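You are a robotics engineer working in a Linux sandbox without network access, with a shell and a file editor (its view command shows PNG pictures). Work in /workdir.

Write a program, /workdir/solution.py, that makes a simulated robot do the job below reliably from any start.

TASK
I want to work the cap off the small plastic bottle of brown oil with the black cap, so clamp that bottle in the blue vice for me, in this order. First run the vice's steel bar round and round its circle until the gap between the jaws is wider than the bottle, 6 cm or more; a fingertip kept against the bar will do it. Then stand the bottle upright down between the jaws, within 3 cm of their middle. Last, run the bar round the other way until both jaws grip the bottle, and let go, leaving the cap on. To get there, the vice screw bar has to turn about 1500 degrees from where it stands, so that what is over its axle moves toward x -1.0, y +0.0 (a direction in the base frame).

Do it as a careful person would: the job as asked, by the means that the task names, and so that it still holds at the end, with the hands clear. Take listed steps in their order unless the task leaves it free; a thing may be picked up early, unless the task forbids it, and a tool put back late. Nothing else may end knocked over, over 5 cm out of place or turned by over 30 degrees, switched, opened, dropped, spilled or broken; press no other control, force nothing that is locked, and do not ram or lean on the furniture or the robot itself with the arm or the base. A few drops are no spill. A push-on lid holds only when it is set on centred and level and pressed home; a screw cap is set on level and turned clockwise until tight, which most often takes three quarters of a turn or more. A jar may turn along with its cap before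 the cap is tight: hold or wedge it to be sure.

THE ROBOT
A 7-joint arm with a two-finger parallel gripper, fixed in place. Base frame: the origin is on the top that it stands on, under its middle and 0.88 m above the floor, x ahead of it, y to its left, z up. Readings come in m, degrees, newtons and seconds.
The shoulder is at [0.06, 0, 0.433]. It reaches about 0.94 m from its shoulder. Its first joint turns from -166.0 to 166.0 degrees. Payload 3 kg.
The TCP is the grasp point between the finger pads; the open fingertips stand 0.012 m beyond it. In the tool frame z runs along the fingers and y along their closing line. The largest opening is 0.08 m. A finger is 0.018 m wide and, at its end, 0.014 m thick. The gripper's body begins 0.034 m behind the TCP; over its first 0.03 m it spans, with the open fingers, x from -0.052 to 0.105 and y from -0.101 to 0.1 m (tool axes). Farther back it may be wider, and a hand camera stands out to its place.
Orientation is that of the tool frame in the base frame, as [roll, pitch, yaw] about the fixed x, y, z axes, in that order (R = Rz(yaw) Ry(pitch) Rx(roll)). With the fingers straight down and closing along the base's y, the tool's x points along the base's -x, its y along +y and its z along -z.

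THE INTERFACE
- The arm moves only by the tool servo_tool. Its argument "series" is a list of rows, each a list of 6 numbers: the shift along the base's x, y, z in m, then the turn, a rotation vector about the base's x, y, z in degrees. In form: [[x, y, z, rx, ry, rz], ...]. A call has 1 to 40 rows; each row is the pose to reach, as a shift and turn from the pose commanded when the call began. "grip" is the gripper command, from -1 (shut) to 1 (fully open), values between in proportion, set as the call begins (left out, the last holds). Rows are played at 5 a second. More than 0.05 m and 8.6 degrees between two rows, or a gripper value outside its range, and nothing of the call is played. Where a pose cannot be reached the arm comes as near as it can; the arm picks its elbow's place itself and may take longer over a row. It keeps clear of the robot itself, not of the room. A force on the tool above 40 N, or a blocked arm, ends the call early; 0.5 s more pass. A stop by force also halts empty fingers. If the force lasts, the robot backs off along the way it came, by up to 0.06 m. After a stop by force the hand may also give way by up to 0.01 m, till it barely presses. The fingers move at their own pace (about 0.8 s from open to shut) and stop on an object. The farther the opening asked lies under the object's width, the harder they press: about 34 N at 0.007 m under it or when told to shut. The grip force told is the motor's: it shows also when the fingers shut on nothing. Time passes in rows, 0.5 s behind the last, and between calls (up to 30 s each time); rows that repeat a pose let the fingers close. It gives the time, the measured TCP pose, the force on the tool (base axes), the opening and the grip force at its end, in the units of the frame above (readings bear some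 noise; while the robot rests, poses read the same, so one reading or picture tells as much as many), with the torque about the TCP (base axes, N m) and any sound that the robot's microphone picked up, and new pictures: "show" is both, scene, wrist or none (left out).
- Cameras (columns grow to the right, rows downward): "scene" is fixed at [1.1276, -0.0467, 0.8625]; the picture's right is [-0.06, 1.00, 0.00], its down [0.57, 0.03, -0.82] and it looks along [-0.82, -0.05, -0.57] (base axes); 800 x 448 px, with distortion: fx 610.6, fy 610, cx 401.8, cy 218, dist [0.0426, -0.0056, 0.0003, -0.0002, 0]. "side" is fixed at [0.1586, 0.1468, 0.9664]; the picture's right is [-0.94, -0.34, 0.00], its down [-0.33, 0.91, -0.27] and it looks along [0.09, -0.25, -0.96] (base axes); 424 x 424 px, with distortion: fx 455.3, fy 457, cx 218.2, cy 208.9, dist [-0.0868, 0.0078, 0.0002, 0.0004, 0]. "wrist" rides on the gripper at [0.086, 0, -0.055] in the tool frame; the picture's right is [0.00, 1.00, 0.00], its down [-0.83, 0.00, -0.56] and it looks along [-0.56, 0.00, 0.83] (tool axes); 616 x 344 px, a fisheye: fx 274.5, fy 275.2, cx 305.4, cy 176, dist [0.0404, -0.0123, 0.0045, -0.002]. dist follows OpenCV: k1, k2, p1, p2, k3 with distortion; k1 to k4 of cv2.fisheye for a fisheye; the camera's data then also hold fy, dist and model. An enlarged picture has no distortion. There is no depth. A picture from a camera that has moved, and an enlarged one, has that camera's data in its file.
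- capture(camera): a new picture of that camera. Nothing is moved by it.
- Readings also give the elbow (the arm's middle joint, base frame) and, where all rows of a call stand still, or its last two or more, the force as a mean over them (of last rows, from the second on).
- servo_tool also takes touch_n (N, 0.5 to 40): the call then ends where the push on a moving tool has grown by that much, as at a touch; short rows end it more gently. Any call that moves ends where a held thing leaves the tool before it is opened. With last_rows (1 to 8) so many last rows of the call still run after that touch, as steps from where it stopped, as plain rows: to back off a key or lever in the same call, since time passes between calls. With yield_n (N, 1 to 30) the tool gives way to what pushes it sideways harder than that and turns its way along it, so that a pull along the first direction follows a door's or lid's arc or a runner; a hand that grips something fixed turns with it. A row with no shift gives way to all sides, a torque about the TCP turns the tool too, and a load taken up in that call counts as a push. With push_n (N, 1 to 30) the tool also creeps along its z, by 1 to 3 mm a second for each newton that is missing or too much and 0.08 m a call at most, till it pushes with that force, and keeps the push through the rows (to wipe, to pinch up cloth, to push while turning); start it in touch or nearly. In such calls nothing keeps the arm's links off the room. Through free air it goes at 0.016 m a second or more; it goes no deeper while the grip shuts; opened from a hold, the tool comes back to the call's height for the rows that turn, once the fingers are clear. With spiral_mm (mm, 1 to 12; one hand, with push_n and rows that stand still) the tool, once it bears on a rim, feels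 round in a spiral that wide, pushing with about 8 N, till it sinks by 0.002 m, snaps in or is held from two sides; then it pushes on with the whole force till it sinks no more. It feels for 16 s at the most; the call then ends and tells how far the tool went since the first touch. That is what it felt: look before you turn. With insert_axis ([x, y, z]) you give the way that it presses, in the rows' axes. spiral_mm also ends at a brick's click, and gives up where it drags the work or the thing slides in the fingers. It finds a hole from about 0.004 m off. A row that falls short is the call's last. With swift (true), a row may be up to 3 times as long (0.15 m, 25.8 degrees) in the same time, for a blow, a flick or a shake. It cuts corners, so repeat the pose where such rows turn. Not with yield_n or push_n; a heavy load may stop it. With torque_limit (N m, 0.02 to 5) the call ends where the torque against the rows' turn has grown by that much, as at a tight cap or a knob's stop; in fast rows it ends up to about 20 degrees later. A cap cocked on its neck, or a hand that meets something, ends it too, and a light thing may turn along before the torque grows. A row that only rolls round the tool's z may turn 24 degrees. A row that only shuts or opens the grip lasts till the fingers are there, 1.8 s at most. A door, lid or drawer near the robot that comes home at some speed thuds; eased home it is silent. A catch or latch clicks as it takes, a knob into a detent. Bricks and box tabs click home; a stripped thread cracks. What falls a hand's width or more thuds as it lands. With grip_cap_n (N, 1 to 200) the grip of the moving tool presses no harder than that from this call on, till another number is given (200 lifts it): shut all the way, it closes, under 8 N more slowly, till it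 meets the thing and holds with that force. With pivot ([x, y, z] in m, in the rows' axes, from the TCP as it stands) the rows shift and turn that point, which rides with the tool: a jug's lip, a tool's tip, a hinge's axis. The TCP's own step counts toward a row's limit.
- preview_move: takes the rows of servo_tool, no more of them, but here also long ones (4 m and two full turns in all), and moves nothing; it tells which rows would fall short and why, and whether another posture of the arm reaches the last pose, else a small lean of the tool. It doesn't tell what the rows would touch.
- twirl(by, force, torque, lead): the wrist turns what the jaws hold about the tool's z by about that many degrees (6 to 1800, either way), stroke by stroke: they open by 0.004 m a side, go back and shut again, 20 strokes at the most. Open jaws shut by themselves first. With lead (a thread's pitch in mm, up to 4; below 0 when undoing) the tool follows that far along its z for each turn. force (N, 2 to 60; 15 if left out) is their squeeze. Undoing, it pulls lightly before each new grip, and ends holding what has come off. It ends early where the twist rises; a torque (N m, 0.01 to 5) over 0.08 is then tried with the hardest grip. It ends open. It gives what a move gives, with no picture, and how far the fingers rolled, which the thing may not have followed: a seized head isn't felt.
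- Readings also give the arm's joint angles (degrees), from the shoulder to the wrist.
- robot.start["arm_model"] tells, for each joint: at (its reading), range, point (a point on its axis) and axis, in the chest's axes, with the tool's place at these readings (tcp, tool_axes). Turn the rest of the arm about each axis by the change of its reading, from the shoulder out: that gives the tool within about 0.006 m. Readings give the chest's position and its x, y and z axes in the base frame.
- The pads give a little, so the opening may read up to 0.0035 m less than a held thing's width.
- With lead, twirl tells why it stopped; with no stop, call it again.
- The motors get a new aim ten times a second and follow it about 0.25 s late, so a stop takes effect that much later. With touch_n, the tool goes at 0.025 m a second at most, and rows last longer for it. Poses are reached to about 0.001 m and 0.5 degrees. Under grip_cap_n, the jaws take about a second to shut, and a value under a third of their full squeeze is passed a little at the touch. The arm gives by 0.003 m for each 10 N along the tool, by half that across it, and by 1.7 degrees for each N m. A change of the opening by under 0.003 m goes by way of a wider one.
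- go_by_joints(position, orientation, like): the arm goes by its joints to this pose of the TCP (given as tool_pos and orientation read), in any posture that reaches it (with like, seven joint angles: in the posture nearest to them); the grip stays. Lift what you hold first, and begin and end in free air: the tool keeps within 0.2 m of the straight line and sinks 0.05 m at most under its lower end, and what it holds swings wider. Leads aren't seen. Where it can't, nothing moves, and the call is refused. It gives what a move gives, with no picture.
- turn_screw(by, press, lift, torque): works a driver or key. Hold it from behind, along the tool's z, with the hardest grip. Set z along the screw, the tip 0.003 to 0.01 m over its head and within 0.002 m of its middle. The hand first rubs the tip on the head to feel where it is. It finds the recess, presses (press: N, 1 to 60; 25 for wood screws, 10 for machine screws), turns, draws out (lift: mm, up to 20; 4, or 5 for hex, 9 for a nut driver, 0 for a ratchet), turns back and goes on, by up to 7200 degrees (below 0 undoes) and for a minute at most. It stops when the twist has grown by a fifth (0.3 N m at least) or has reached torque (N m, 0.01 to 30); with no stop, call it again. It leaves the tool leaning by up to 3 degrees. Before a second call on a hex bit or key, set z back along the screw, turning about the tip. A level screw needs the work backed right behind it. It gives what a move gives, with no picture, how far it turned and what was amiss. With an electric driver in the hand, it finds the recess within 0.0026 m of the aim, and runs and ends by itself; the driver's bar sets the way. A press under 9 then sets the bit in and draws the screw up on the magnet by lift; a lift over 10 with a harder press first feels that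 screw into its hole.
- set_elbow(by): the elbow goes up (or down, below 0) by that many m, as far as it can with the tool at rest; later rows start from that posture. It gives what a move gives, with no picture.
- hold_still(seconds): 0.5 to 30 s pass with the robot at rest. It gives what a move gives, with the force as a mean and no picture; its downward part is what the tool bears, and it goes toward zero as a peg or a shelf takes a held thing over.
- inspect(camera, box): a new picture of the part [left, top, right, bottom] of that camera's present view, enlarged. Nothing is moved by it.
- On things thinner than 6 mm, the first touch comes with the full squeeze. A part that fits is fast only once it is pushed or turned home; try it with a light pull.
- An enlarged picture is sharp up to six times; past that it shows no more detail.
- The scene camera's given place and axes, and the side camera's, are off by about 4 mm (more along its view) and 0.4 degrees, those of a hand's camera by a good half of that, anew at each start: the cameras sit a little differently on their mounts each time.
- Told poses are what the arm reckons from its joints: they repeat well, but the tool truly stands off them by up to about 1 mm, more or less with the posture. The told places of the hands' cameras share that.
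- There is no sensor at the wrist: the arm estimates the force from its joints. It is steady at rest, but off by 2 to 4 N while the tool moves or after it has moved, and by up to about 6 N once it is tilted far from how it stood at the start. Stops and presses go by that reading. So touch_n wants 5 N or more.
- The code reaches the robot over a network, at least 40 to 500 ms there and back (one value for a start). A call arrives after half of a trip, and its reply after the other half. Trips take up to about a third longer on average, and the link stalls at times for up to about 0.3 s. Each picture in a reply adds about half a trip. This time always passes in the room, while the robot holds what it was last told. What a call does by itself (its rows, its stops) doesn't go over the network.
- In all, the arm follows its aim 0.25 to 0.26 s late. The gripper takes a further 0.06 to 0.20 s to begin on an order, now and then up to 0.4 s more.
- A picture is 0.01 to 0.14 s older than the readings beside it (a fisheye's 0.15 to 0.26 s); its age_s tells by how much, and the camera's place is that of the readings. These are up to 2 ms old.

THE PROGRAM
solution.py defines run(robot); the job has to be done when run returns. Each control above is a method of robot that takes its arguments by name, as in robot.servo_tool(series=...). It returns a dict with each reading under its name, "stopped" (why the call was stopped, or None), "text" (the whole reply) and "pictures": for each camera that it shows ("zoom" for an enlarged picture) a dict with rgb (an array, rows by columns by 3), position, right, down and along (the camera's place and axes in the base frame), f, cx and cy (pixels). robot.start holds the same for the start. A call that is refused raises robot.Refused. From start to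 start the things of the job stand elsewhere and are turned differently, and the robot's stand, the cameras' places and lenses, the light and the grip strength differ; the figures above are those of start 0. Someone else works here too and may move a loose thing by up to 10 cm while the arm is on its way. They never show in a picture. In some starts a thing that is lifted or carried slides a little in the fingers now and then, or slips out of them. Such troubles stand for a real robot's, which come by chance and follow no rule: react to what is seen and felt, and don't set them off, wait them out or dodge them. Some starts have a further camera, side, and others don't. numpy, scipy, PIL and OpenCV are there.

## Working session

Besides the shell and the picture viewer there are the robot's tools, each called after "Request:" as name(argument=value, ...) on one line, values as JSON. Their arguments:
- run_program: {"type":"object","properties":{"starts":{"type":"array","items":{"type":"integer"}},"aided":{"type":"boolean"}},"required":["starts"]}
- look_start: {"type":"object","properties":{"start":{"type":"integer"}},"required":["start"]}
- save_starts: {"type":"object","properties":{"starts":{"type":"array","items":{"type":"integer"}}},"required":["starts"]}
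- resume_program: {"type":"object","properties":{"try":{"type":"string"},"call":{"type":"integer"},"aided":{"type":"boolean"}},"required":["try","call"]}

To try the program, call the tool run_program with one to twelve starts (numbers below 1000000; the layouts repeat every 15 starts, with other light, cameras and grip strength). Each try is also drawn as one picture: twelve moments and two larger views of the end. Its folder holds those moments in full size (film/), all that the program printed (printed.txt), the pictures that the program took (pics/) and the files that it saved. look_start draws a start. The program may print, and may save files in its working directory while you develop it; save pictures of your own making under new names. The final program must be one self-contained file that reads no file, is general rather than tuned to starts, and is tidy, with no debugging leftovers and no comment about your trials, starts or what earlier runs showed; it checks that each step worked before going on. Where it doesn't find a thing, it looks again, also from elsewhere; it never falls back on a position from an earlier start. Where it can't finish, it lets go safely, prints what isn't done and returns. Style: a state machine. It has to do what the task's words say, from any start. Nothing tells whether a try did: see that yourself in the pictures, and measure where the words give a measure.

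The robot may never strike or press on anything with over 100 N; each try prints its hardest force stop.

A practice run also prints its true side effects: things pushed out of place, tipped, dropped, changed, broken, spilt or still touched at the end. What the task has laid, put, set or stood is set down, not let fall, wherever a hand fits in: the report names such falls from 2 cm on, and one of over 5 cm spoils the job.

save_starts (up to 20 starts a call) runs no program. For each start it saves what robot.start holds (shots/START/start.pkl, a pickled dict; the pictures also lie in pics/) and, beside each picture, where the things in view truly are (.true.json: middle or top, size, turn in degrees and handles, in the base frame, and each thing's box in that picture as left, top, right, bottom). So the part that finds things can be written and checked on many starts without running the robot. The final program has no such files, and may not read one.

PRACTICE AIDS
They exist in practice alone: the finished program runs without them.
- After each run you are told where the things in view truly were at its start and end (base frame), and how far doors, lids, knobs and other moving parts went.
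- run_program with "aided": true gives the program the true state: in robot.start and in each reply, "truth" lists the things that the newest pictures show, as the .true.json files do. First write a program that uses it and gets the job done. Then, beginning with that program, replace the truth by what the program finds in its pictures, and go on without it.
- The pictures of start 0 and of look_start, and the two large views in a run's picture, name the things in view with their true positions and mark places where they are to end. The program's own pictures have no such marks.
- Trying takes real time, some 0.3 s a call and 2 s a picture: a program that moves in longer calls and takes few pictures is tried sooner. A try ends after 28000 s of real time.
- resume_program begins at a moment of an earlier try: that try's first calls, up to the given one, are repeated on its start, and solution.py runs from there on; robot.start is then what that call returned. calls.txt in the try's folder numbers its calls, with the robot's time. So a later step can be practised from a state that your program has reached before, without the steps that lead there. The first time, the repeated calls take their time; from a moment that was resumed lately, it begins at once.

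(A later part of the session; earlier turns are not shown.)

Request:
resume_program(try="006_start3", call=64, aided=true)

```text
start 3: the program ran to its end; ended at 304 s after 100 calls; force stops 0; side effects: none; picture: runs/007_start3/film.png
truly, at the start (base frame, m): vice screw bar middle [0.4, -0.23, 0.046], turned to 2700.0 degrees (shut 0.0, open 200.0); linseed oil bottle middle [0.38, 0.038, 0.079], turned 178.0 degrees; vice jaw middle [0.4, -0.155, 0.07], slid to 0.045 (shut 0.0, open 0.08); lid middle [0.38, 0.038, 0.154], turned 178.0 degrees
truly, at the end (base frame, m): vice screw bar middle [0.4, -0.236, 0.046], turned to 3078.1 degrees (shut 0.0, open 200.0); linseed oil bottle middle [0.399, -0.138, 0.141], turned 165.0 degrees; vice jaw middle [0.4, -0.162, 0.07], slid to 0.0513 (shut 0.0, open 0.08); lid middle [0.399, -0.138, 0.216], turned 165.0 degrees
truly, parts that move: vice screw bar turns from 0 (shut) to 200 (open) degrees: 2700 at the start, 2700 to 4287.4 on the way, 3078.1 at the end; vice jaw slides from 0 (shut) to 80 (open) mm: 45 at the start, 45 to 71.5 on the way, 51.3 at the end; wax drawer slides from 0 (shut) to 330 (open) mm: 0 at the start, 0 to 0 on the way, 0 at the end; bench scale tare button slides from 0 (shut) to 2 (open) mm: -0 at the start, -0 to -0 on the way, -0 at the end; dial turns from 0 (shut) to 355 (open) degrees: 0 at the start, 0 to 0 on the way, 0 at the end; ink pad lid turns from 0 (shut) to 180 (open) degrees: 180 at the start, 180 to 180 on the way, 180 at the end
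hold 8.4 (3182.7, 175.0, [0.056, 0.056, 0.158])
hold 5.0 (3182.0, 174.0, [0.056, 0.056, 0.158])
hold 4.2 (3181.6, 173.0, [0.056, 0.056, 0.158])
hold 3.3 (3181.4, 173.0, [0.056, 0.056, 0.158])
hold 3.1 (3181.3, 172.0, [0.056, 0.056, 0.158])
hold 2.8 (3180.6, 172.0, [0.056, 0.056, 0.158])
-43.0 3.8  (3178.5, 172.0, [0.056, 0.056, 0.158]) 
-44.9 2.3   
-46.3 3.3   
-49.0 3.7   
-50.6 2.9   
-52.9 2.3  (3169.1, 171.0, [0.056, 0.056, 0.158]) 
-54.8 2.2   
-56.4 2.6   
-58.3 2.3   
-60.5 2.0   
-62.3 2.5  (3160.7, 170.0, [0.056, 0.056, 0.158]) 
-64.1 2.0   
-65.9 4.1   
-68.1 2.8   
-70.3 1.9   
-72.0 2.4  (3151.9, 169.0, [0.056, 0.056, 0.158]) 
-73.8 1.3   
-75.6 1.6   
-77.5 2.1   
-79.5 2.2   
-81.6 4.9  (3141.4, 168.0, [0.056, 0.056, 0.158]) 
-83.6 2.8   
-85.2 2.8   
-87.1 3.1   
-89.6 4.4   
-90.9 4.2  (3130.8, 167.0, [0.056, 0.056, 0.158]) 
-93.4 2.2   
-95.1 1.6   
-97.4 2.3   
-99.4 2.7   
-101.1 3.4  (3120.1, 166.0, [0.056, 0.056, 0.158]) 
-102.8 3.3   
-105.0 1.3   
-106.5 2.7   
-108.9 2.8   
-111.0 3.2  (3109.9, 166.0, [0.056, 0.056, 0.158]) 
-112.8 2.2   
-114.0 2.8   
-116.2 3.3   
-118.6 2.9   
-119.9 2.5  (3101.2, 165.0, [0.056, 0.056, 0.158]) 
-121.8 2.5   
-123.4 1.8   
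-125.7 2.4   
-127.1 3.9   
-129.1 4.8  (3092.7, 165.0, [0.056, 0.056, 0.158]) 
-131.2 4.9   
-133.2 4.9   
-134.9 3.4   
-136.6 5.0   
-138.0 6.0  (3085.2, 165.0, [0.056, 0.056, 0.158]) 
-139.7 9.3   
-141.2 11.3   
-143.0 11.8   
-144.4 14.9  (3081.0, 165.0, [0.056, 0.056, 0.158]) 
-145.8 16.7  (3080.2, 165.0, [0.056, 0.056, 0.158]) 
-146.4 20.7  (3079.5, 165.0, [0.056, 0.056, 0.158]) 
-147.2 25.2  (3078.9, 165.0, [0.056, 0.056, 0.158]) 
-147.9 31.5  (3078.2, 165.0, [0.056, 0.056, 0.158]) 
hold 31.5 (3078.1, 165.0, [0.056, 0.056, 0.158])
hold 32.1 (3078.1, 165.0, [0.056, 0.056, 0.158])
hold 32.0 (3078.1, 165.0, [0.056, 0.056, 0.158])
(3078.1, 165.0, [0.056, 0.056, 0.158])
```

```bash
cd /workdir; cat runs/007_start3/printed.txt | tr '\n' ';' | sed 's/, \[0.056, 0.056, 0.158\]//g'
```

```text
hold 8.4 (3182.7, 175.0);hold 5.0 (3182.0, 174.0);hold 4.2 (3181.6, 173.0);hold 3.3 (3181.4, 173.0);hold 3.1 (3181.3, 172.0);hold 2.8 (3180.6, 172.0);-43.0 3.8  (3178.5, 172.0) ;-44.9 2.3   ;-46.3 3.3   ;-49.0 3.7   ;-50.6 2.9   ;-52.9 2.3  (3169.1, 171.0) ;-54.8 2.2   ;-56.4 2.6   ;-58.3 2.3   ;-60.5 2.0   ;-62.3 2.5  (3160.7, 170.0) ;-64.1 2.0   ;-65.9 4.1   ;-68.1 2.8   ;-70.3 1.9   ;-72.0 2.4  (3151.9, 169.0) ;-73.8 1.3   ;-75.6 1.6   ;-77.5 2.1   ;-79.5 2.2   ;-81.6 4.9  (3141.4, 168.0) ;-83.6 2.8   ;-85.2 2.8   ;-87.1 3.1   ;-89.6 4.4   ;-90.9 4.2  (3130.8, 167.0) ;-93.4 2.2   ;-95.1 1.6   ;-97.4 2.3   ;-99.4 2.7   ;-101.1 3.4  (3120.1, 166.0) ;-102.8 3.3   ;-105.0 1.3   ;-106.5 2.7   ;-108.9 2.8   ;-111.0 3.2  (3109.9, 166.0) ;-112.8 2.2   ;-114.0 2.8   ;-116.2 3.3   ;-118.6 2.9   ;-119.9 2.5  (3101.2, 165.0) ;-121.8 2.5   ;-123.4 1.8   ;-125.7 2.4   ;-127.1 3.9   ;-129.1 4.8  (3092.7, 165.0) ;-131.2 4.9   ;-133.2 4.9   ;-134.9 3.4   ;-136.6 5.0   ;-138.0 6.0  (3085.2, 165.0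) ;-139.7 9.3   ;-141.2 11.3   ;-143.0 11.8   ;-144.4 14.9  (3081.0, 165.0) ;-145.8 16.7  (3080.2, 165.0) ;-146.4 20.7  (3079.5, 165.0) ;-147.2 25.2  (3078.9, 165.0) ;-147.9 31.5  (3078.2, 165.0) ;hold 31.5 (3078.1, 165.0);hold 32.1 (3078.1, 165.0);hold 32.0 (3078.1, 165.0);(3078.1, 165.0);
```

```bash
cd /workdir && ls -la . dev runs && cat dev/p1_vision.py
```

```text
.:
total 60
drwxr-xr-x  7 agent agent  4096 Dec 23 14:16 .
drwxr-xr-x 22 root  root   4096 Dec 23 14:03 ..
drwxr-xr-x  2 agent agent  4096 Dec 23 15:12 dev
drwxr-xr-x  2 agent agent  4096 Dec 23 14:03 pics
drwxr-xr-x 15 agent agent  4096 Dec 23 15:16 runs
drwxr-xr-x 22 agent agent  4096 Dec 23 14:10 shots
-rw-r--r--  1 agent agent 28862 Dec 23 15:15 solution.py
drwxr-xr-x  3 agent agent  4096 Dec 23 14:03 start0

dev:
total 7916
drwxr-xr-x 2 agent agent    4096 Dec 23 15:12 .
drwxr-xr-x 7 agent agent    4096 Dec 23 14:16 ..
-rw-r--r-- 1 agent agent    2189 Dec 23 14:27 cam.py
-rw-r--r-- 1 agent agent    1760 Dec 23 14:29 exp_base.py
-rw-r--r-- 1 agent agent    1864 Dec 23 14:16 kin.py
-rw-r--r-- 1 agent agent 1942910 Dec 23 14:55 m.png
-rw-r--r-- 1 agent agent 3239009 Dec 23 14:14 m_scene.png
-rw-r--r-- 1 agent agent 2808689 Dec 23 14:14 m_wrist.png
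-rw-r--r-- 1 agent agent     559 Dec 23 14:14 mont.py
-rw-r--r-- 1 agent agent   12361 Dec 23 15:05 p1_vision.py
-rw-r--r-- 1 agent agent   15384 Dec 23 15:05 p2_motion.py
-rw-r--r-- 1 agent agent    2250 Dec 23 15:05 p9_debug.py
-rw-r--r-- 1 agent agent     840 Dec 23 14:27 t1.py
-rw-r--r-- 1 agent agent    1899 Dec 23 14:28 t2.py
-rw-r--r-- 1 agent agent    1390 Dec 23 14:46 t3.py
-rw-r--r-- 1 agent agent     646 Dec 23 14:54 t4.py
-rw-r--r-- 1 agent agent     970 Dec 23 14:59 t5.py
-rw-r--r-- 1 agent agent   27745 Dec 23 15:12 v1.py

runs:
total 60
drwxr-xr-x 15 agent agent 4096 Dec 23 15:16 .
drwxr-xr-x  7 agent agent 4096 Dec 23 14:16 ..
drwxr-xr-x  4 agent agent 4096 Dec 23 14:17 002_start0
drwxr-xr-x  4 agent agent 4096 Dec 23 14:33 003_start0
drwxr-xr-x  4 agent agent 4096 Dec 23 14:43 004_start0
drwxr-xr-x  4 agent agent 4096 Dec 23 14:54 005_start1
drwxr-xr-x  4 agent agent 4096 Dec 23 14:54 005_start11
drwxr-xr-x  4 agent agent 4096 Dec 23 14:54 005_start4
drwxr-xr-x  4 agent agent 4096 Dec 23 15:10 006_start1
drwxr-xr-x  4 agent agent 4096 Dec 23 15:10 006_start2
drwxr-xr-x  4 agent agent 4096 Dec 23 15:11 006_start3
drwxr-xr-x  4 agent agent 4096 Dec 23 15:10 006_start4
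drwxr-xr-x  4 agent agent 4096 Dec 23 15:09 006_start5
drwxr-xr-x  4 agent agent 4096 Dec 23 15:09 006_start6
drwxr-xr-x  4 agent agent 4096 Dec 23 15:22 007_start3
"""Clamp the oil bottle in the bench vice.

A state machine: find the vice, wind it open with the shut fingertips against its bar, stand the
bottle on the slide between the jaws, and wind the bar back until the jaws are felt to grip.
Lengths are in m, angles in degrees and forces in N; places are in the base frame.
"""
from collections import Counter
from dataclasses import dataclass, replace

import cv2
import numpy as np
from scipy import ndimage, optimize
from scipy.spatial.transform import Rotation

UP = np.array([0.0, 0.0, 1.0])

# The shape of the vice.
JAW_TOP = 0.125
JAW_LENGTH = 0.142
PLATE = 0.007               # thickness of a jaw's steel plate
SLIDE_TOP = 0.062
AXLE_HEIGHT = 0.046
BAR_AHEAD = 0.073           # from the moving jaw's face out to the bar
BAR_RADIUS = 0.004
LEAD = 0.006 / 360          # travel of the jaw for each degree of the bar

# The shape of the bottle.
BOTTLE_HEIGHT = 0.162
BOTTLE_WIDTH = 0.056
CAP_RADIUS = 0.0153
CAP_HEIGHT = 0.021
OIL_LEVEL = 0.085


# ---------------------------------------------------------------- geometry

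def turn(axis, degrees):
    return Rotation.from_rotvec(np.radians(degrees) * np.asarray(axis, float)).as_matrix()


def heading(degrees):
    """Level unit vectors at these angles from the base's x."""
    angle = np.radians(degrees)
    return np.stack([np.cos(angle), np.sin(angle), np.zeros_like(angle)], -1)


def at_height(point, z):
    return np.array([point[0], point[1], z])


def level_grid(middle, half, step):
    """A square of points round middle; the first index runs along x, the second along y."""
    ticks = step * np.arange(-round(half / step), round(half / step) + 1)
    x, y = np.meshgrid(ticks, ticks, indexing="ij")
    return np.asarray(middle, float) + np.stack([x, y, np.zeros_like(x)], -1)


def peaks(score, grid, least, apart):
    """The grid's best places, the best first."""
    score, found = score.copy(), []
    while len(found) < 3 and score.max() > least:
        found.append(grid[np.unravel_index(score.argmax(), score.shape)])
        score[np.linalg.norm(grid - found[-1], axis=-1) < apart] = least
    return found


@dataclass
class Vice:
    origin: np.ndarray      # on the bench, under the middle of the fixed jaw's face
    yaw: float              # of the axle, towards the bar
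    gap: float

    @property
    def out(self):
        return heading(self.yaw)

    @property
    def side(self):
        """To the right for someone who faces the bar."""
        return heading(self.yaw + 90)

    @property
    def middle(self):
        return self.origin + self.out * self.gap / 2

    @property
    def hub(self):
        return self.origin + self.out * (self.gap + BAR_AHEAD) + UP * AXLE_HEIGHT

    def spoke(self, degrees):
        """A direction in the bar's plane; growing angles open the jaws."""
        return self.side * np.cos(np.radians(degrees)) + UP * np.sin(np.radians(degrees))


# ---------------------------------------------------------------- seeing

def ramp(value, low, high):
    return np.clip((value - low) / (high - low), 0, 1)


class View:
    """A picture with its camera, and maps of the colours that matter here."""

    def __init__(self, picture):
        self.picture = picture
        self.position = np.asarray(picture["position"], float)
        self.axes = np.array([picture[name] for name in ("right", "down", "along")], float)
        rgb = cv2.GaussianBlur(np.asarray(picture["rgb"], np.float32), (0, 0), 0.7) + 6
        lit = rgb[rgb.min(-1) > 30]
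        rgb /= np.median(lit, axis=0)
        r, g, b = np.moveaxis(np.log(rgb), -1, 0)
        self.light = rgb[..., 0]
        self.blue_excess = rgb[..., 2] - rgb[..., 0]
        self.blue = np.minimum(ramp(b - r, 0.3, 0.55), ramp(b - g, 0.15, 0.3))
        self.oil = np.minimum(ramp(r - g, 0.1, 0.25), ramp(r + b - 2 * g, 0.08, 0.22))
        self.black = ramp(rgb.max(-1) / np.percentile(rgb[..., 1], 90), 0.6, 0.42) * (1 - self.oil) * (1 - self.blue)

    def project(self, points):
        """Pixels of points; those that the lens cannot see land outside the picture."""
        camera = self.picture
        x, y, z = np.moveaxis((np.asarray(points) - self.position) @ self.axes.T, -1, 0)
        radius = np.hypot(x, y) + 1e-9
        off_axis = np.arctan2(radius, z)
        k = camera.get("dist", np.zeros(5))
        if camera.get("model") == "fisheye":
            scale = off_axis * np.polyval([k[3], k[2], k[1], k[0], 1], off_axis ** 2) / radius
            seen = off_axis < 1.06
        else:
            slope = np.tan(np.minimum(off_axis, 1.0))
            scale = slope * np.polyval([k[4], k[1], k[0], 1], slope ** 2) / radius
            seen = off_axis < 1.0
        pixels = np.stack([camera["cx"] + camera["f"] * scale * x,
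                           camera["cy"] + camera.get("fy", camera["f"]) * scale * y], -1)
        return np.where(seen[..., None], pixels, -10.0)

    def sample(self, image, points):
        """The image's values at points, 0 outside the picture."""
        column, row = np.moveaxis(self.project(points), -1, 0)
        return ndimage.map_coordinates(image, [row, column], order=1)

    def edges(self, image, points, directions, reach):
        """Move each point along its direction to where the image rises most steeply."""
        steps = np.linspace(-reach, reach, 61)
        directions = np.broadcast_to(directions, points.shape)
        profiles = self.sample(image, points[:, None] + steps[:, None] * directions[:, None])
        slopes = ndimage.gaussian_filter1d(profiles, 0.0004 / (steps[1] - steps[0]), axis=1, order=1)
        return points + steps[slopes.argmax(1), None] * directions


def guess_vices(views):
    """Places within reach that show much of the vice's blue."""
    grid = level_grid([0.3, 0, JAW_TOP / 2], 0.65, 0.005)
    blue = np.max([ndimage.gaussian_filter(view.sample(view.blue, grid), 10) for view in views], axis=0)
    return peaks(blue * within_reach(grid), grid, 0.12, 0.2)


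def within_reach(points):
    distance = np.linalg.norm(points[..., :2], axis=-1)
    return (points[..., 0] > 0.12) & (distance > 0.18) & (distance < 0.75)


def jaw_pattern(yaw, step):
    """The moving jaw from above, a blue T with no blue round it; it sums to 1 on a perfect match."""
    grid = level_grid([0, 0, 0], 0.1, step)
    across, out = np.abs(grid @ heading(yaw + 90)), grid @ heading(yaw)

    def shape(margin):
        wings = (across < JAW_LENGTH / 2 + margin) & (out < 0.024 + margin)
        stem = (across < 0.036 + margin) & (out < 0.034 + margin)
        return (wings | stem) & (out > PLATE - margin)

    inside, border = shape(0), shape(0.008) & ~shape(0.001)
    return (inside / inside.sum() - border / border.sum()).astype(np.float32)


def measure_vice(view):
    """The vice under a camera that looks down on it, or None."""
    step = 0.002
    grid = level_grid(at_height(view.position, JAW_TOP), 0.25, step)
    blue = view.sample(view.blue, grid)
    yaws = np.arange(-180.0, 180.0, 4.0)
    match = np.array([cv2.filter2D(blue, -1, jaw_pattern(yaw, step)) for yaw in yaws])
    if match.max() < 0.55:
        return None
    best = np.unravel_index(match.argmax(), match.shape)
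    yaw, face = yaws[best[0]], grid[best[1:]]
    along_jaw = np.linspace(-0.06, 0.06, 31)[:, None]

    # The line where the moving jaw's blue meets its plate gives the turn, its two ends the middle.
    out, side = heading(yaw), heading(yaw + 90)
    seam = view.edges(view.blue_excess, face + PLATE * out + along_jaw * side, out, 0.006) - face
    slope, offset = np.polyfit(seam @ side, seam @ out, 1)
    face = face + (offset - PLATE) * out
    yaw -= np.degrees(np.arctan(slope))
    out, side = heading(yaw), heading(yaw + 90)
    wing = face + np.linspace(0.01, 0.02, 7)[:, None] * out
    right, left = (np.median((view.edges(view.blue_excess, wing + way * JAW_LENGTH / 2, -way, 0.008) - face) @ way)
                   for way in (side, -side))
    face = face + (right - left) / 2 * side

    measure_vice.info = (round(right + left, 4), round(float(match.max()), 2))
    # The fixed jaw is a strip of steel with a strip of blue behind it.
    gaps = np.arange(0, 0.1, 0.001)
    lines = face - gaps[:, None, None] * out + 1.1 * along_jaw * side
    strips = [view.sample(view.blue, lines - back * out).mean(1) for back in (0.004, 0.01, 0.016, 0.021)]
    fit = np.min(strips[1:], axis=0) - strips[0]
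    if fit.max() < 0.55 or abs(right + left - JAW_LENGTH) > 0.008:
        return None
    seam = face - (gaps[fit.argmax()] + PLATE) * out + along_jaw * side
    gap = np.median((face - view.edges(view.blue_excess, seam, -out, 0.005)) @ out) - PLATE

    # The jaw's known length takes out the camera's error of scale.
    scale = JAW_LENGTH / (right + left)
    origin = view.position + scale * (face - gap * out - view.position)
    return Vice(at_height(origin, 0), float(yaw), float(scale * (gap + 2 * PLATE) - 2 * PLATE))


def measure_bar(view, vice):
    """The angle (0 to 180) of the bar's upper arm, a streak against the floor; None if unclear."""
    radii = np.linspace(0.05, 0.078, 20)[:, None, None]
    offsets = np.linspace(-2 * BAR_RADIUS, 2 * BAR_RADIUS, 17)[:, None]
    angles = np.arange(0.0, 180.0, 2.0)
    streaks = []
    for angle in angles:
        across = np.cross(vice.spoke(angle), vice.hub - view.position)
        strip = view.sample(view.light, vice.hub + radii * vice.spoke(angle) + offsets * across / np.linalg.norm(across))
        rises = np.diff(np.log(strip + 0.1), axis=1)
        streaks.append(min(np.abs(np.median(part, axis=0)).sum()
                           for half in np.split(rises, 2) for part in np.split(half, 2, axis=1)))
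    measure_bar.info = (round(max(streaks), 2), round(np.median(streaks), 2))
    return float(angles[np.argmax(streaks)]) if max(streaks) > 3 * np.median(streaks) else None


def disc_mean(image, radius):
    ticks = np.arange(-int(radius), int(radius) + 1)
    disc = (np.hypot(*np.meshgrid(ticks, ticks)) <= radius).astype(np.float32)
    return cv2.filter2D(image, -1, disc / disc.sum())


def guess_caps(views, floor=0.0):
    """Places where the views show a black disc at the cap's height with oil below it."""
    step = 0.0025
    grid = level_grid([0.4, 0, floor], 0.5, step)
    top = grid + UP * BOTTLE_HEIGHT
    score = np.zeros(grid.shape[:2])
    for view in views:
        black = view.sample(view.black, top - UP * CAP_HEIGHT / 3)
        spot = disc_mean(black, 0.9 * CAP_RADIUS / step)
        spot = np.clip(spot - 0.8 * disc_mean(black, 2.2 * CAP_RADIUS / step), 0, 1) * spot
        oil = np.max([disc_mean(view.sample(view.oil, grid + UP * z), BOTTLE_WIDTH / 2 / step)
                      for z in (OIL_LEVEL / 2, OIL_LEVEL)], axis=0)
        score += ndimage.gaussian_filter(spot * (0.25 + ramp(oil, 0, 0.35)), 1.5)
    return peaks(score * within_reach(grid), top, 0.1, 0.05)


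def measure_cap(view, guess):
    """The middle of the upright cap's top, from its outline near guess, or None."""
    ways = heading(np.arange(0.0, 360.0, 6.0))

    def outline(top):
        rim = top + CAP_RADIUS * ways
        return rim - np.outer(skirt, UP) * CAP_HEIGHT

    top = np.asarray(guess, float)
    skirt = np.sum(ways * (view.position - top), axis=1) > CAP_RADIUS
    light = np.log(np.minimum(view.light, 0.75))
    shifts = level_grid([0, 0, 0], 0.014, 0.001).reshape(-1, 1, 3)
    contrast = (view.sample(light, outline(top) + shifts + 0.002 * ways)
                - view.sample(light, outline(top) + shifts - 0.002 * ways))
    top = top + shifts[np.minimum(contrast, 0.5).mean(1).argmax(), 0]
    for reach in (0.003, 0.0015):
        seen = view.project(view.edges(light, outline(top), ways, reach))
        normals = view.project(outline(top) + 0.001 * ways) - view.project(outline(top))
        normals /= np.sum(normals ** 2, axis=1, keepdims=True) + 1e-9
        fit = optimize.least_squares(lambda place: np.sum((view.project(outline(place)) - seen) * normals, axis=1),
                                     top, loss="cauchy", f_scale=0.25, x_scale=0.001)
        top = fit.x
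    is_round = np.mean(np.abs(fit.fun) < 0.6)
    is_black = view.sample(view.black, top + 0.6 * CAP_RADIUS * ways).mean()
    measure_cap.info = (round(is_round, 2), round(float(is_black), 2))
    return top if is_round > 0.6 and is_black > 0.5 else None
```

```bash
cd /workdir && cat dev/p2_motion.py && cat dev/p9_debug.py
```

```text
# ---------------------------------------------------------------- moving

# The hand leans so that its camera looks straight down; this also keeps the wrist off the base.
LEANING = turn([0, 1, 0], 34) @ np.diag([-1.0, 1.0, -1.0])
CAMERA_OFFSET = LEANING @ [0.086, 0, -0.055]
BENCH_POSTURE = [-15, 0, 0, 130, 0, 80, -10]
BAR_POSTURE = [-60, 30, 0, 115, 25, 80, 20]
TRAVEL_HEIGHT = 0.31
OPEN, SHUT = 1, -1

CRANK_RADIUS = 0.057
FINGER_LAG = 16             # the fingertips' middle trails the bar by this angle
WANTED_GAP = 0.075
LEAST_GAP = 0.070
GRIP_PUSH = 12              # a push on the bar that only gripping jaws resist
GRASP_DEPTH = 0.011         # of the TCP under the cap's top


class Trouble(Exception):
    """The job cannot go on."""


def facing(vice, dip=0):
    """The hand pointing along the axle at the bar with its camera on top, dipped by an angle."""
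    return turn(vice.side, -dip) @ np.column_stack([UP, vice.side, -vice.out])


class Arm:
    """The robot, moved by absolute poses."""

    def __init__(self, robot):
        self.robot = robot
        self.reading = robot.start

    @property
    def position(self):
        return np.array(self.reading["tool_pos"], float)

    @property
    def rotation(self):
        return Rotation.from_euler("xyz", self.reading["orientation"], degrees=True).as_matrix()

    @property
    def force(self):
        return np.array(self.reading.get("mean force", self.reading["force"]), float)

    @property
    def opening(self):
        return self.reading["gripper_width"]

    @property
    def holding(self):
        return self.reading["grasp_force"] > 3 and 0.01 < self.opening < 0.07

    def look(self, camera="wrist"):
        return View(self.robot.capture(camera=camera)["pictures"][camera])

    def look_all(self):
        return [self.look(camera) for camera in self.robot.start["pictures"]]

    def play(self, rows, **options):
        self.reading = self.robot.servo_tool(series=np.asarray(rows, float).tolist(), **options)

    def grip(self, command):
        self.play(np.zeros((1, 6)), grip=command)

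    def follow(self, points, rotation, **options):
        """Pass through the points, turning evenly to rotation. Tells whether the last was reached."""
        twist = Rotation.from_matrix(rotation @ self.rotation.T).as_rotvec(degrees=True)
        rows = np.hstack([np.asarray(points) - self.position, np.linspace(0, twist, len(points) + 1)[1:]])
        self.play(np.vstack([rows, rows[-1]]), **options)
        return not self.reading["stopped"] and np.linalg.norm(self.position - points[-1]) < 0.005

    def move(self, target, rotation=None, step=0.035, **options):
        """Go straight to a pose. Tells whether it was reached."""
        rotation = self.rotation if rotation is None else rotation
        angle = np.degrees(Rotation.from_matrix(rotation @ self.rotation.T).magnitude())
        count = int(np.clip(np.ceil(max(np.linalg.norm(target - self.position) / step, angle / 7)), 1, 39))
        return self.follow(np.linspace(self.position, target, count + 1)[1:], rotation, **options)

    def travel(self, target, rotation=None, **options):
        """A move through free air, which has to arrive."""
        if not (self.move(target, rotation, **options) or self.move(target, rotation, touch_n=10)):
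            raise Trouble("the arm could not get where it had to")

    def swing(self, target, rotation, posture):
        """A move high over the bench that also brings the joints to a good posture."""
        angles = Rotation.from_matrix(rotation).as_euler("xyz", degrees=True)
        try:
            self.reading = self.robot.go_by_joints(position=target.tolist(), orientation=angles.tolist(), like=posture)
        except self.robot.Refused:
            pass
        self.travel(target, rotation)

    def rise(self):
        if self.position[2] < TRAVEL_HEIGHT - 0.02:
            self.travel(at_height(self.position, TRAVEL_HEIGHT))

    def look_down_on(self, place, height=TRAVEL_HEIGHT):
        """Bring the hand's camera straight over a place and take a picture."""
        self.rise()
        self.swing(at_height(place - CAMERA_OFFSET, height), LEANING, BENCH_POSTURE)
        return self.look()


class Crank:
    """The shut fingertips at the vice's bar. Follows the bar's angle and the jaws' gap as it winds."""

    def __init__(self, arm, vice, bar):
        self.arm, self.vice = arm, replace(vice)
        self.finger = 90.0 if abs(bar - 90) > 50 else bar + np.copysign(50, 90 - bar)
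        self.bar = bar if bar < self.finger else bar - 180      # the arm that closing pushes on
        self.idle_force = np.zeros(3)

    def pushed(self, finger):
        """How far the bar turns if the fingertips go to this angle."""
        return np.clip(self.bar, finger + FINGER_LAG - 180, finger - FINGER_LAG) - self.bar

    def point(self, finger):
        return self.vice.hub + self.vice.out * LEAD * self.pushed(finger) + CRANK_RADIUS * self.vice.spoke(finger)

    def angle_for(self, gap):
        """The fingertips' angle at which the jaws will have this gap."""
        by = (gap - self.vice.gap) / LEAD
        return self.bar + by + (180 - FINGER_LAG if by > 0 else FINGER_LAG)

    def reckon(self, near):
        """Update the angles and the gap from where the tool is, within half a turn of near."""
        offset = self.arm.position - self.vice.hub
        angle = np.degrees(np.arctan2(offset @ UP, offset @ self.vice.side))
        self.finger = near + (angle - near + 180) % 360 - 180
        by = self.pushed(self.finger)
        self.bar += by
        self.vice.gap += LEAD * by

    def lobby(self):
        return at_height(self.vice.hub + 0.1 * self.vice.out, TRAVEL_HEIGHT), facing(self.vice, dip=40)

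    def enter(self):
        """Put the fingertips into the bar's circle, beside the bar. Tells whether they got in."""
        arm, hand = self.arm, facing(self.vice)
        arm.swing(*self.lobby(), BAR_POSTURE)
        arm.travel(at_height(self.point(self.finger) + 0.08 * self.vice.out, 0.16), hand, grip=SHUT)
        arm.travel(self.point(self.finger) + 0.035 * self.vice.out, hand)
        inside = arm.move(self.point(self.finger), hand, step=0.005, touch_n=10)
        self.idle_force = arm.force
        return inside

    def wind(self, goal, step=15, **options):
        """Run the fingertips round to an angle. Tells whether they got there without a stop."""
        while abs(goal - self.finger) > 3:
            by = np.clip(goal - self.finger, -min(330, 36 * step), min(330, 36 * step))
            angles = self.finger + np.linspace(0, by, int(np.ceil(abs(by) / step)) + 1)[1:]
            arrived = self.arm.follow([self.point(angle) for angle in angles], facing(self.vice), **options)
            self.reckon(self.finger + by / 2)
            if not arrived:
                return False
            if np.isclose(angles[-1], goal):
                break
        return True

    def resistance(self):
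        """The force with which the bar resists closing."""
        return (self.arm.force - self.idle_force) @ self.vice.spoke(self.finger + 90)

    def tighten(self):
        """Push on in small steps, feeling at rest. Tells whether the jaws grip."""
        slack_steps = 0
        for _ in range(30):
            if self.resistance() >= GRIP_PUSH:
                return True
            slack_steps += self.resistance() < GRIP_PUSH / 2
            if slack_steps > 6:
                break
            shift = self.point(self.finger - 2) - self.point(self.finger)
            self.arm.play([[*shift, 0, 0, 0]] * 3)
            self.reckon(self.finger)
        return False

    def leave(self):
        """Take the fingertips off the bar, out of its circle and up."""
        arm, hand = self.arm, facing(self.vice)
        free = np.linspace(self.bar + 40, self.bar + 140, 21)
        self.wind(free[np.sin(np.radians(free)).argmax()])
        arm.travel(arm.position + 0.035 * self.vice.out, hand, step=0.02)
        arm.travel(at_height(arm.position + 0.045 * self.vice.out, 0.16), hand)
        arm.travel(*self.lobby(), grip=OPEN)


# ---------------------------------------------------------------- the job

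class Job:
    """Each state is a method that does one step, checks it, and returns the next state (None: done)."""

    MOST_VISITS = 8

    def __init__(self, robot):
        self.robot, self.arm = robot, Arm(robot)
        self.vice = None        # as last measured
        self.bar = None         # the bar's angle, as last measured
        self.cap = None         # the middle of the cap's top, as last measured
        self.visits = Counter()
        self.steps_done = 0

    def run(self):
        state = self.find_vice
        try:
            while state:
                self.visits[state.__name__] += 1
                if self.visits[state.__name__] > self.MOST_VISITS:
                    raise Trouble(f"the step {state.__name__} keeps failing")
                state = state()
        except (Trouble, self.robot.Refused) as trouble:
            self.give_up(trouble)

    # ---- states

    def find_vice(self):
        views = [View(picture) for picture in self.robot.start["pictures"].values()]
        for lookout in (None, [0.45, -0.25, 0], [0.45, 0.25, 0]):
            if lookout:
                views = [self.arm.look_down_on(lookout, 0.42), self.arm.look("scene")]
            for guess in guess_vices(views):
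                self.vice = measure_vice(self.arm.look_down_on(guess, 0.37))
                if self.vice:
                    return self.check_gap
        raise Trouble("the vice was not found")

    def check_gap(self):
        self.survey_vice()
        if self.vice.gap < LEAST_GAP:
            self.steps_done = 0
            return self.open_vice
        print(f"The jaws stand {100 * self.vice.gap:.1f} cm apart.")
        self.steps_done = 1
        return self.find_bottle

    def open_vice(self):
        crank = Crank(self.arm, self.vice, self.bar)
        if crank.enter():
            crank.wind(crank.angle_for(WANTED_GAP))
        crank.leave()
        return self.check_gap

    def find_bottle(self):
        arm = self.arm
        for lookout in (self.vice.origin, [0.45, 0.15, 0], [0.4, 0.35, 0], [0.55, -0.05, 0]):
            views = [arm.look_down_on(lookout, 0.36), arm.look("scene")]
            for guess in guess_caps(views):
                self.cap = self.hover_over(guess)
                if self.cap is not None:
                    return self.grasp_bottle
        raise Trouble("no upright bottle was found")

    def grasp_bottle(self):
        arm, hover = self.arm, self.arm.position
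        if arm.move(self.cap - GRASP_DEPTH * UP, LEANING, step=0.01, touch_n=8):
            cap = measure_cap(arm.look(), self.cap)
            if cap is not None and np.linalg.norm((cap - self.cap)[:2]) < 0.006:
                arm.grip(SHUT)
                if abs(arm.opening - 2 * CAP_RADIUS) < 0.005:
                    return self.carry_bottle
                arm.grip(OPEN)
        arm.travel(hover, LEANING)
        return self.find_bottle

    def carry_bottle(self):
        arm = self.arm
        height = JAW_TOP + 0.025 + BOTTLE_HEIGHT - GRASP_DEPTH
        for place in (arm.position, self.vice.middle):
            arrived = arm.move(at_height(place, height), LEANING, step=0.02)
            if not arm.holding:
                return self.recover
            if not arrived:
                raise Trouble("the way to the vice is blocked")
            measure_cap(arm.look(), arm.position + GRASP_DEPTH * UP)
        return self.stand_bottle

    def stand_bottle(self):
        arm = self.arm
        cap = measure_cap(arm.look(), arm.position + GRASP_DEPTH * UP)
        place = self.vice.middle if cap is None else self.vice.middle + arm.position - cap
        standing = SLIDE_TOP + BOTTLE_HEIGHT - GRASP_DEPTH
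        arm.move(at_height(place, arm.position[2]), LEANING)
        arm.move(at_height(place, standing - 0.006), LEANING, step=0.004, touch_n=6)
        if not arm.holding:
            return self.recover
        if arm.position[2] > standing + 0.02:
            arm.travel(at_height(arm.position, standing + 0.09))
            return self.stand_bottle
        arm.grip(OPEN)
        arm.travel(arm.position - 0.07 * LEANING[:, 2], LEANING, step=0.02)
        return self.check_standing

    def recover(self):
        self.arm.grip(OPEN)
        self.arm.look_all()
        return self.check_standing

    def check_standing(self):
        if self.bottle_in_vice(self.survey_vice()):
            self.steps_done = 2
            return self.close_vice
        return self.check_gap

    def close_vice(self):
        crank = Crank(self.arm, self.vice, self.bar)
        gripped = False
        if crank.enter():
            if crank.vice.gap > BOTTLE_WIDTH + 0.003:
                crank.wind(crank.angle_for(BOTTLE_WIDTH + 0.003))
            last = crank.angle_for(min(BOTTLE_WIDTH, crank.vice.gap) - 0.005)
            while not gripped and crank.finger > last + 3 and not crank.wind(last, step=4, touch_n=8):
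                gripped = crank.tighten()
        crank.leave()
        return self.check_clamp if gripped else self.check_standing

    def check_clamp(self):
        if self.bottle_in_vice(self.survey_vice()) and abs(self.vice.gap - BOTTLE_WIDTH) < 0.003:
            print(f"Done: the bottle stands clamped, cap on, with the jaws {100 * self.vice.gap:.1f} cm apart.")
            return None
        return self.check_standing

    def give_up(self, trouble):
        steps = ["opening the vice", "standing the bottle between the jaws", "clamping the bottle"]
        print(f"Stopped, as {trouble}. Not done: {', '.join(steps[self.steps_done:])}.")

    # ---- what several states need

    def survey_vice(self):
        """Measure the vice and its bar anew from above, and return the picture used."""
        for back, height in ((0, TRAVEL_HEIGHT), (0.02, TRAVEL_HEIGHT + 0.03), (-0.015, TRAVEL_HEIGHT + 0.06)):
            view = self.arm.look_down_on(self.vice.middle - back * self.vice.out, height)
            vice = measure_vice(view)
            bar = measure_bar(view, vice) if vice else None
            if bar is not None:
                self.vice, self.bar = vice, bar
                return view
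        raise Trouble("the vice's jaws and bar could not be made out")

    def bottle_in_vice(self, view):
        expected = at_height(self.vice.middle, SLIDE_TOP + BOTTLE_HEIGHT)
        cap = measure_cap(view, expected)
        return cap is not None and np.linalg.norm(cap - expected) < 0.022

    def hover_over(self, guess):
        """Centre the camera close over a cap; returns the middle of its top, or None if there is none."""
        arm = self.arm
        arm.rise()
        arm.travel(at_height(guess - CAMERA_OFFSET, TRAVEL_HEIGHT), LEANING)
        for _ in range(3):
            arm.travel(at_height(guess - CAMERA_OFFSET, guess[2] + 0.05), LEANING)
            cap = measure_cap(arm.look(), guess)
            if cap is None or not -0.012 < cap[2] - BOTTLE_HEIGHT < 0.035:
                return None
            if cap[2] < BOTTLE_HEIGHT + 0.009:
                cap[2] = BOTTLE_HEIGHT
            if np.linalg.norm((cap - guess)[:2]) < 0.006:
                return cap
            guess = cap
        return None


def run(robot):
    Job(robot).run()


# ================= development logging =================
import functools as _ft
np.set_printoptions(precision=4, suppress=True, linewidth=200)
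class _Spy:
    def __init__(s, r): s._r = r; s.start = r.start; s.Refused = r.Refused; s.n = 0
    def __getattr__(s, name):
        f = getattr(s._r, name)
        def g(**k):
            try: l = f(**k)
            except s.Refused as e:
                _LOG.append(f'  REFUSED {name} {e}'); raise
            s.n += 1
            std = ('clock','tool_pos','orientation','force','moment','gripper_w','grasp_f','joint','elbow','chest','mean force')
            if name in ('capture', 'inspect'):
                T = {t['name']: t for t in l.get('truth', [])}
                _LOG.append(f"  {s.n} {name} {k.get('camera')} " + str([(n[-6:], T[n]['centre'], T[n].get('now', T[n].get('tilt'))) for n in ('vice screw bar','linseed oil bottle','lid') if n in T] or ''))
            elif 'tool_pos' in l:
                o = {a: b for a, b in k.items() if a in ('grip','touch_n')}
                _LOG.append(f"  {s.n} {name[:5]} {o or ''} t{l['clock']} {l['tool_pos']} F{l['force']} M{l['moment']} w{l['gripper_width']} g{l['grasp_force']} q{[round(x) for x in l['joint angles']]} " + str([t[:110] for t in l['text'].split('\n') if not t.startswith(std)] or ''))
            else: _LOG.append(f"  {s.n} {name} {l['text'][:200]}")
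            return l
        return g
_LOG = []
def _wrap(name):
    f = globals()[name]
    def g(*a, **k):
        r = f(*a, **k); _LOG.append(f"    {name} -> {r} {getattr(g, 'info', '')}"); return r
    globals()[name] = g
for _n in [n for n in list(globals()) if n.startswith(('measure_', 'guess_'))]: _wrap(_n)
def _state(name):
    f = getattr(Job, name)
    @_ft.wraps(f)
    def g(self, *a, **k):
        _LOG.append(f'== {name}'); _SEQ.append(name); return f(self, *a, **k)
    setattr(Job, name, g)
_SEQ = []
for _n in [n for n in vars(Job) if callable(getattr(Job, n)) and n.split('_')[0] in ('find','check','open','grasp','carry','stand','recover','close','give','lift','right','lower','put','regrip')]: _state(_n)
_run = run
def run(robot):
    try: _run(_Spy(robot))
    finally:
        open('log.txt', 'w').write('\n'.join(_LOG) + '\n'); print(' '.join(_SEQ))
```

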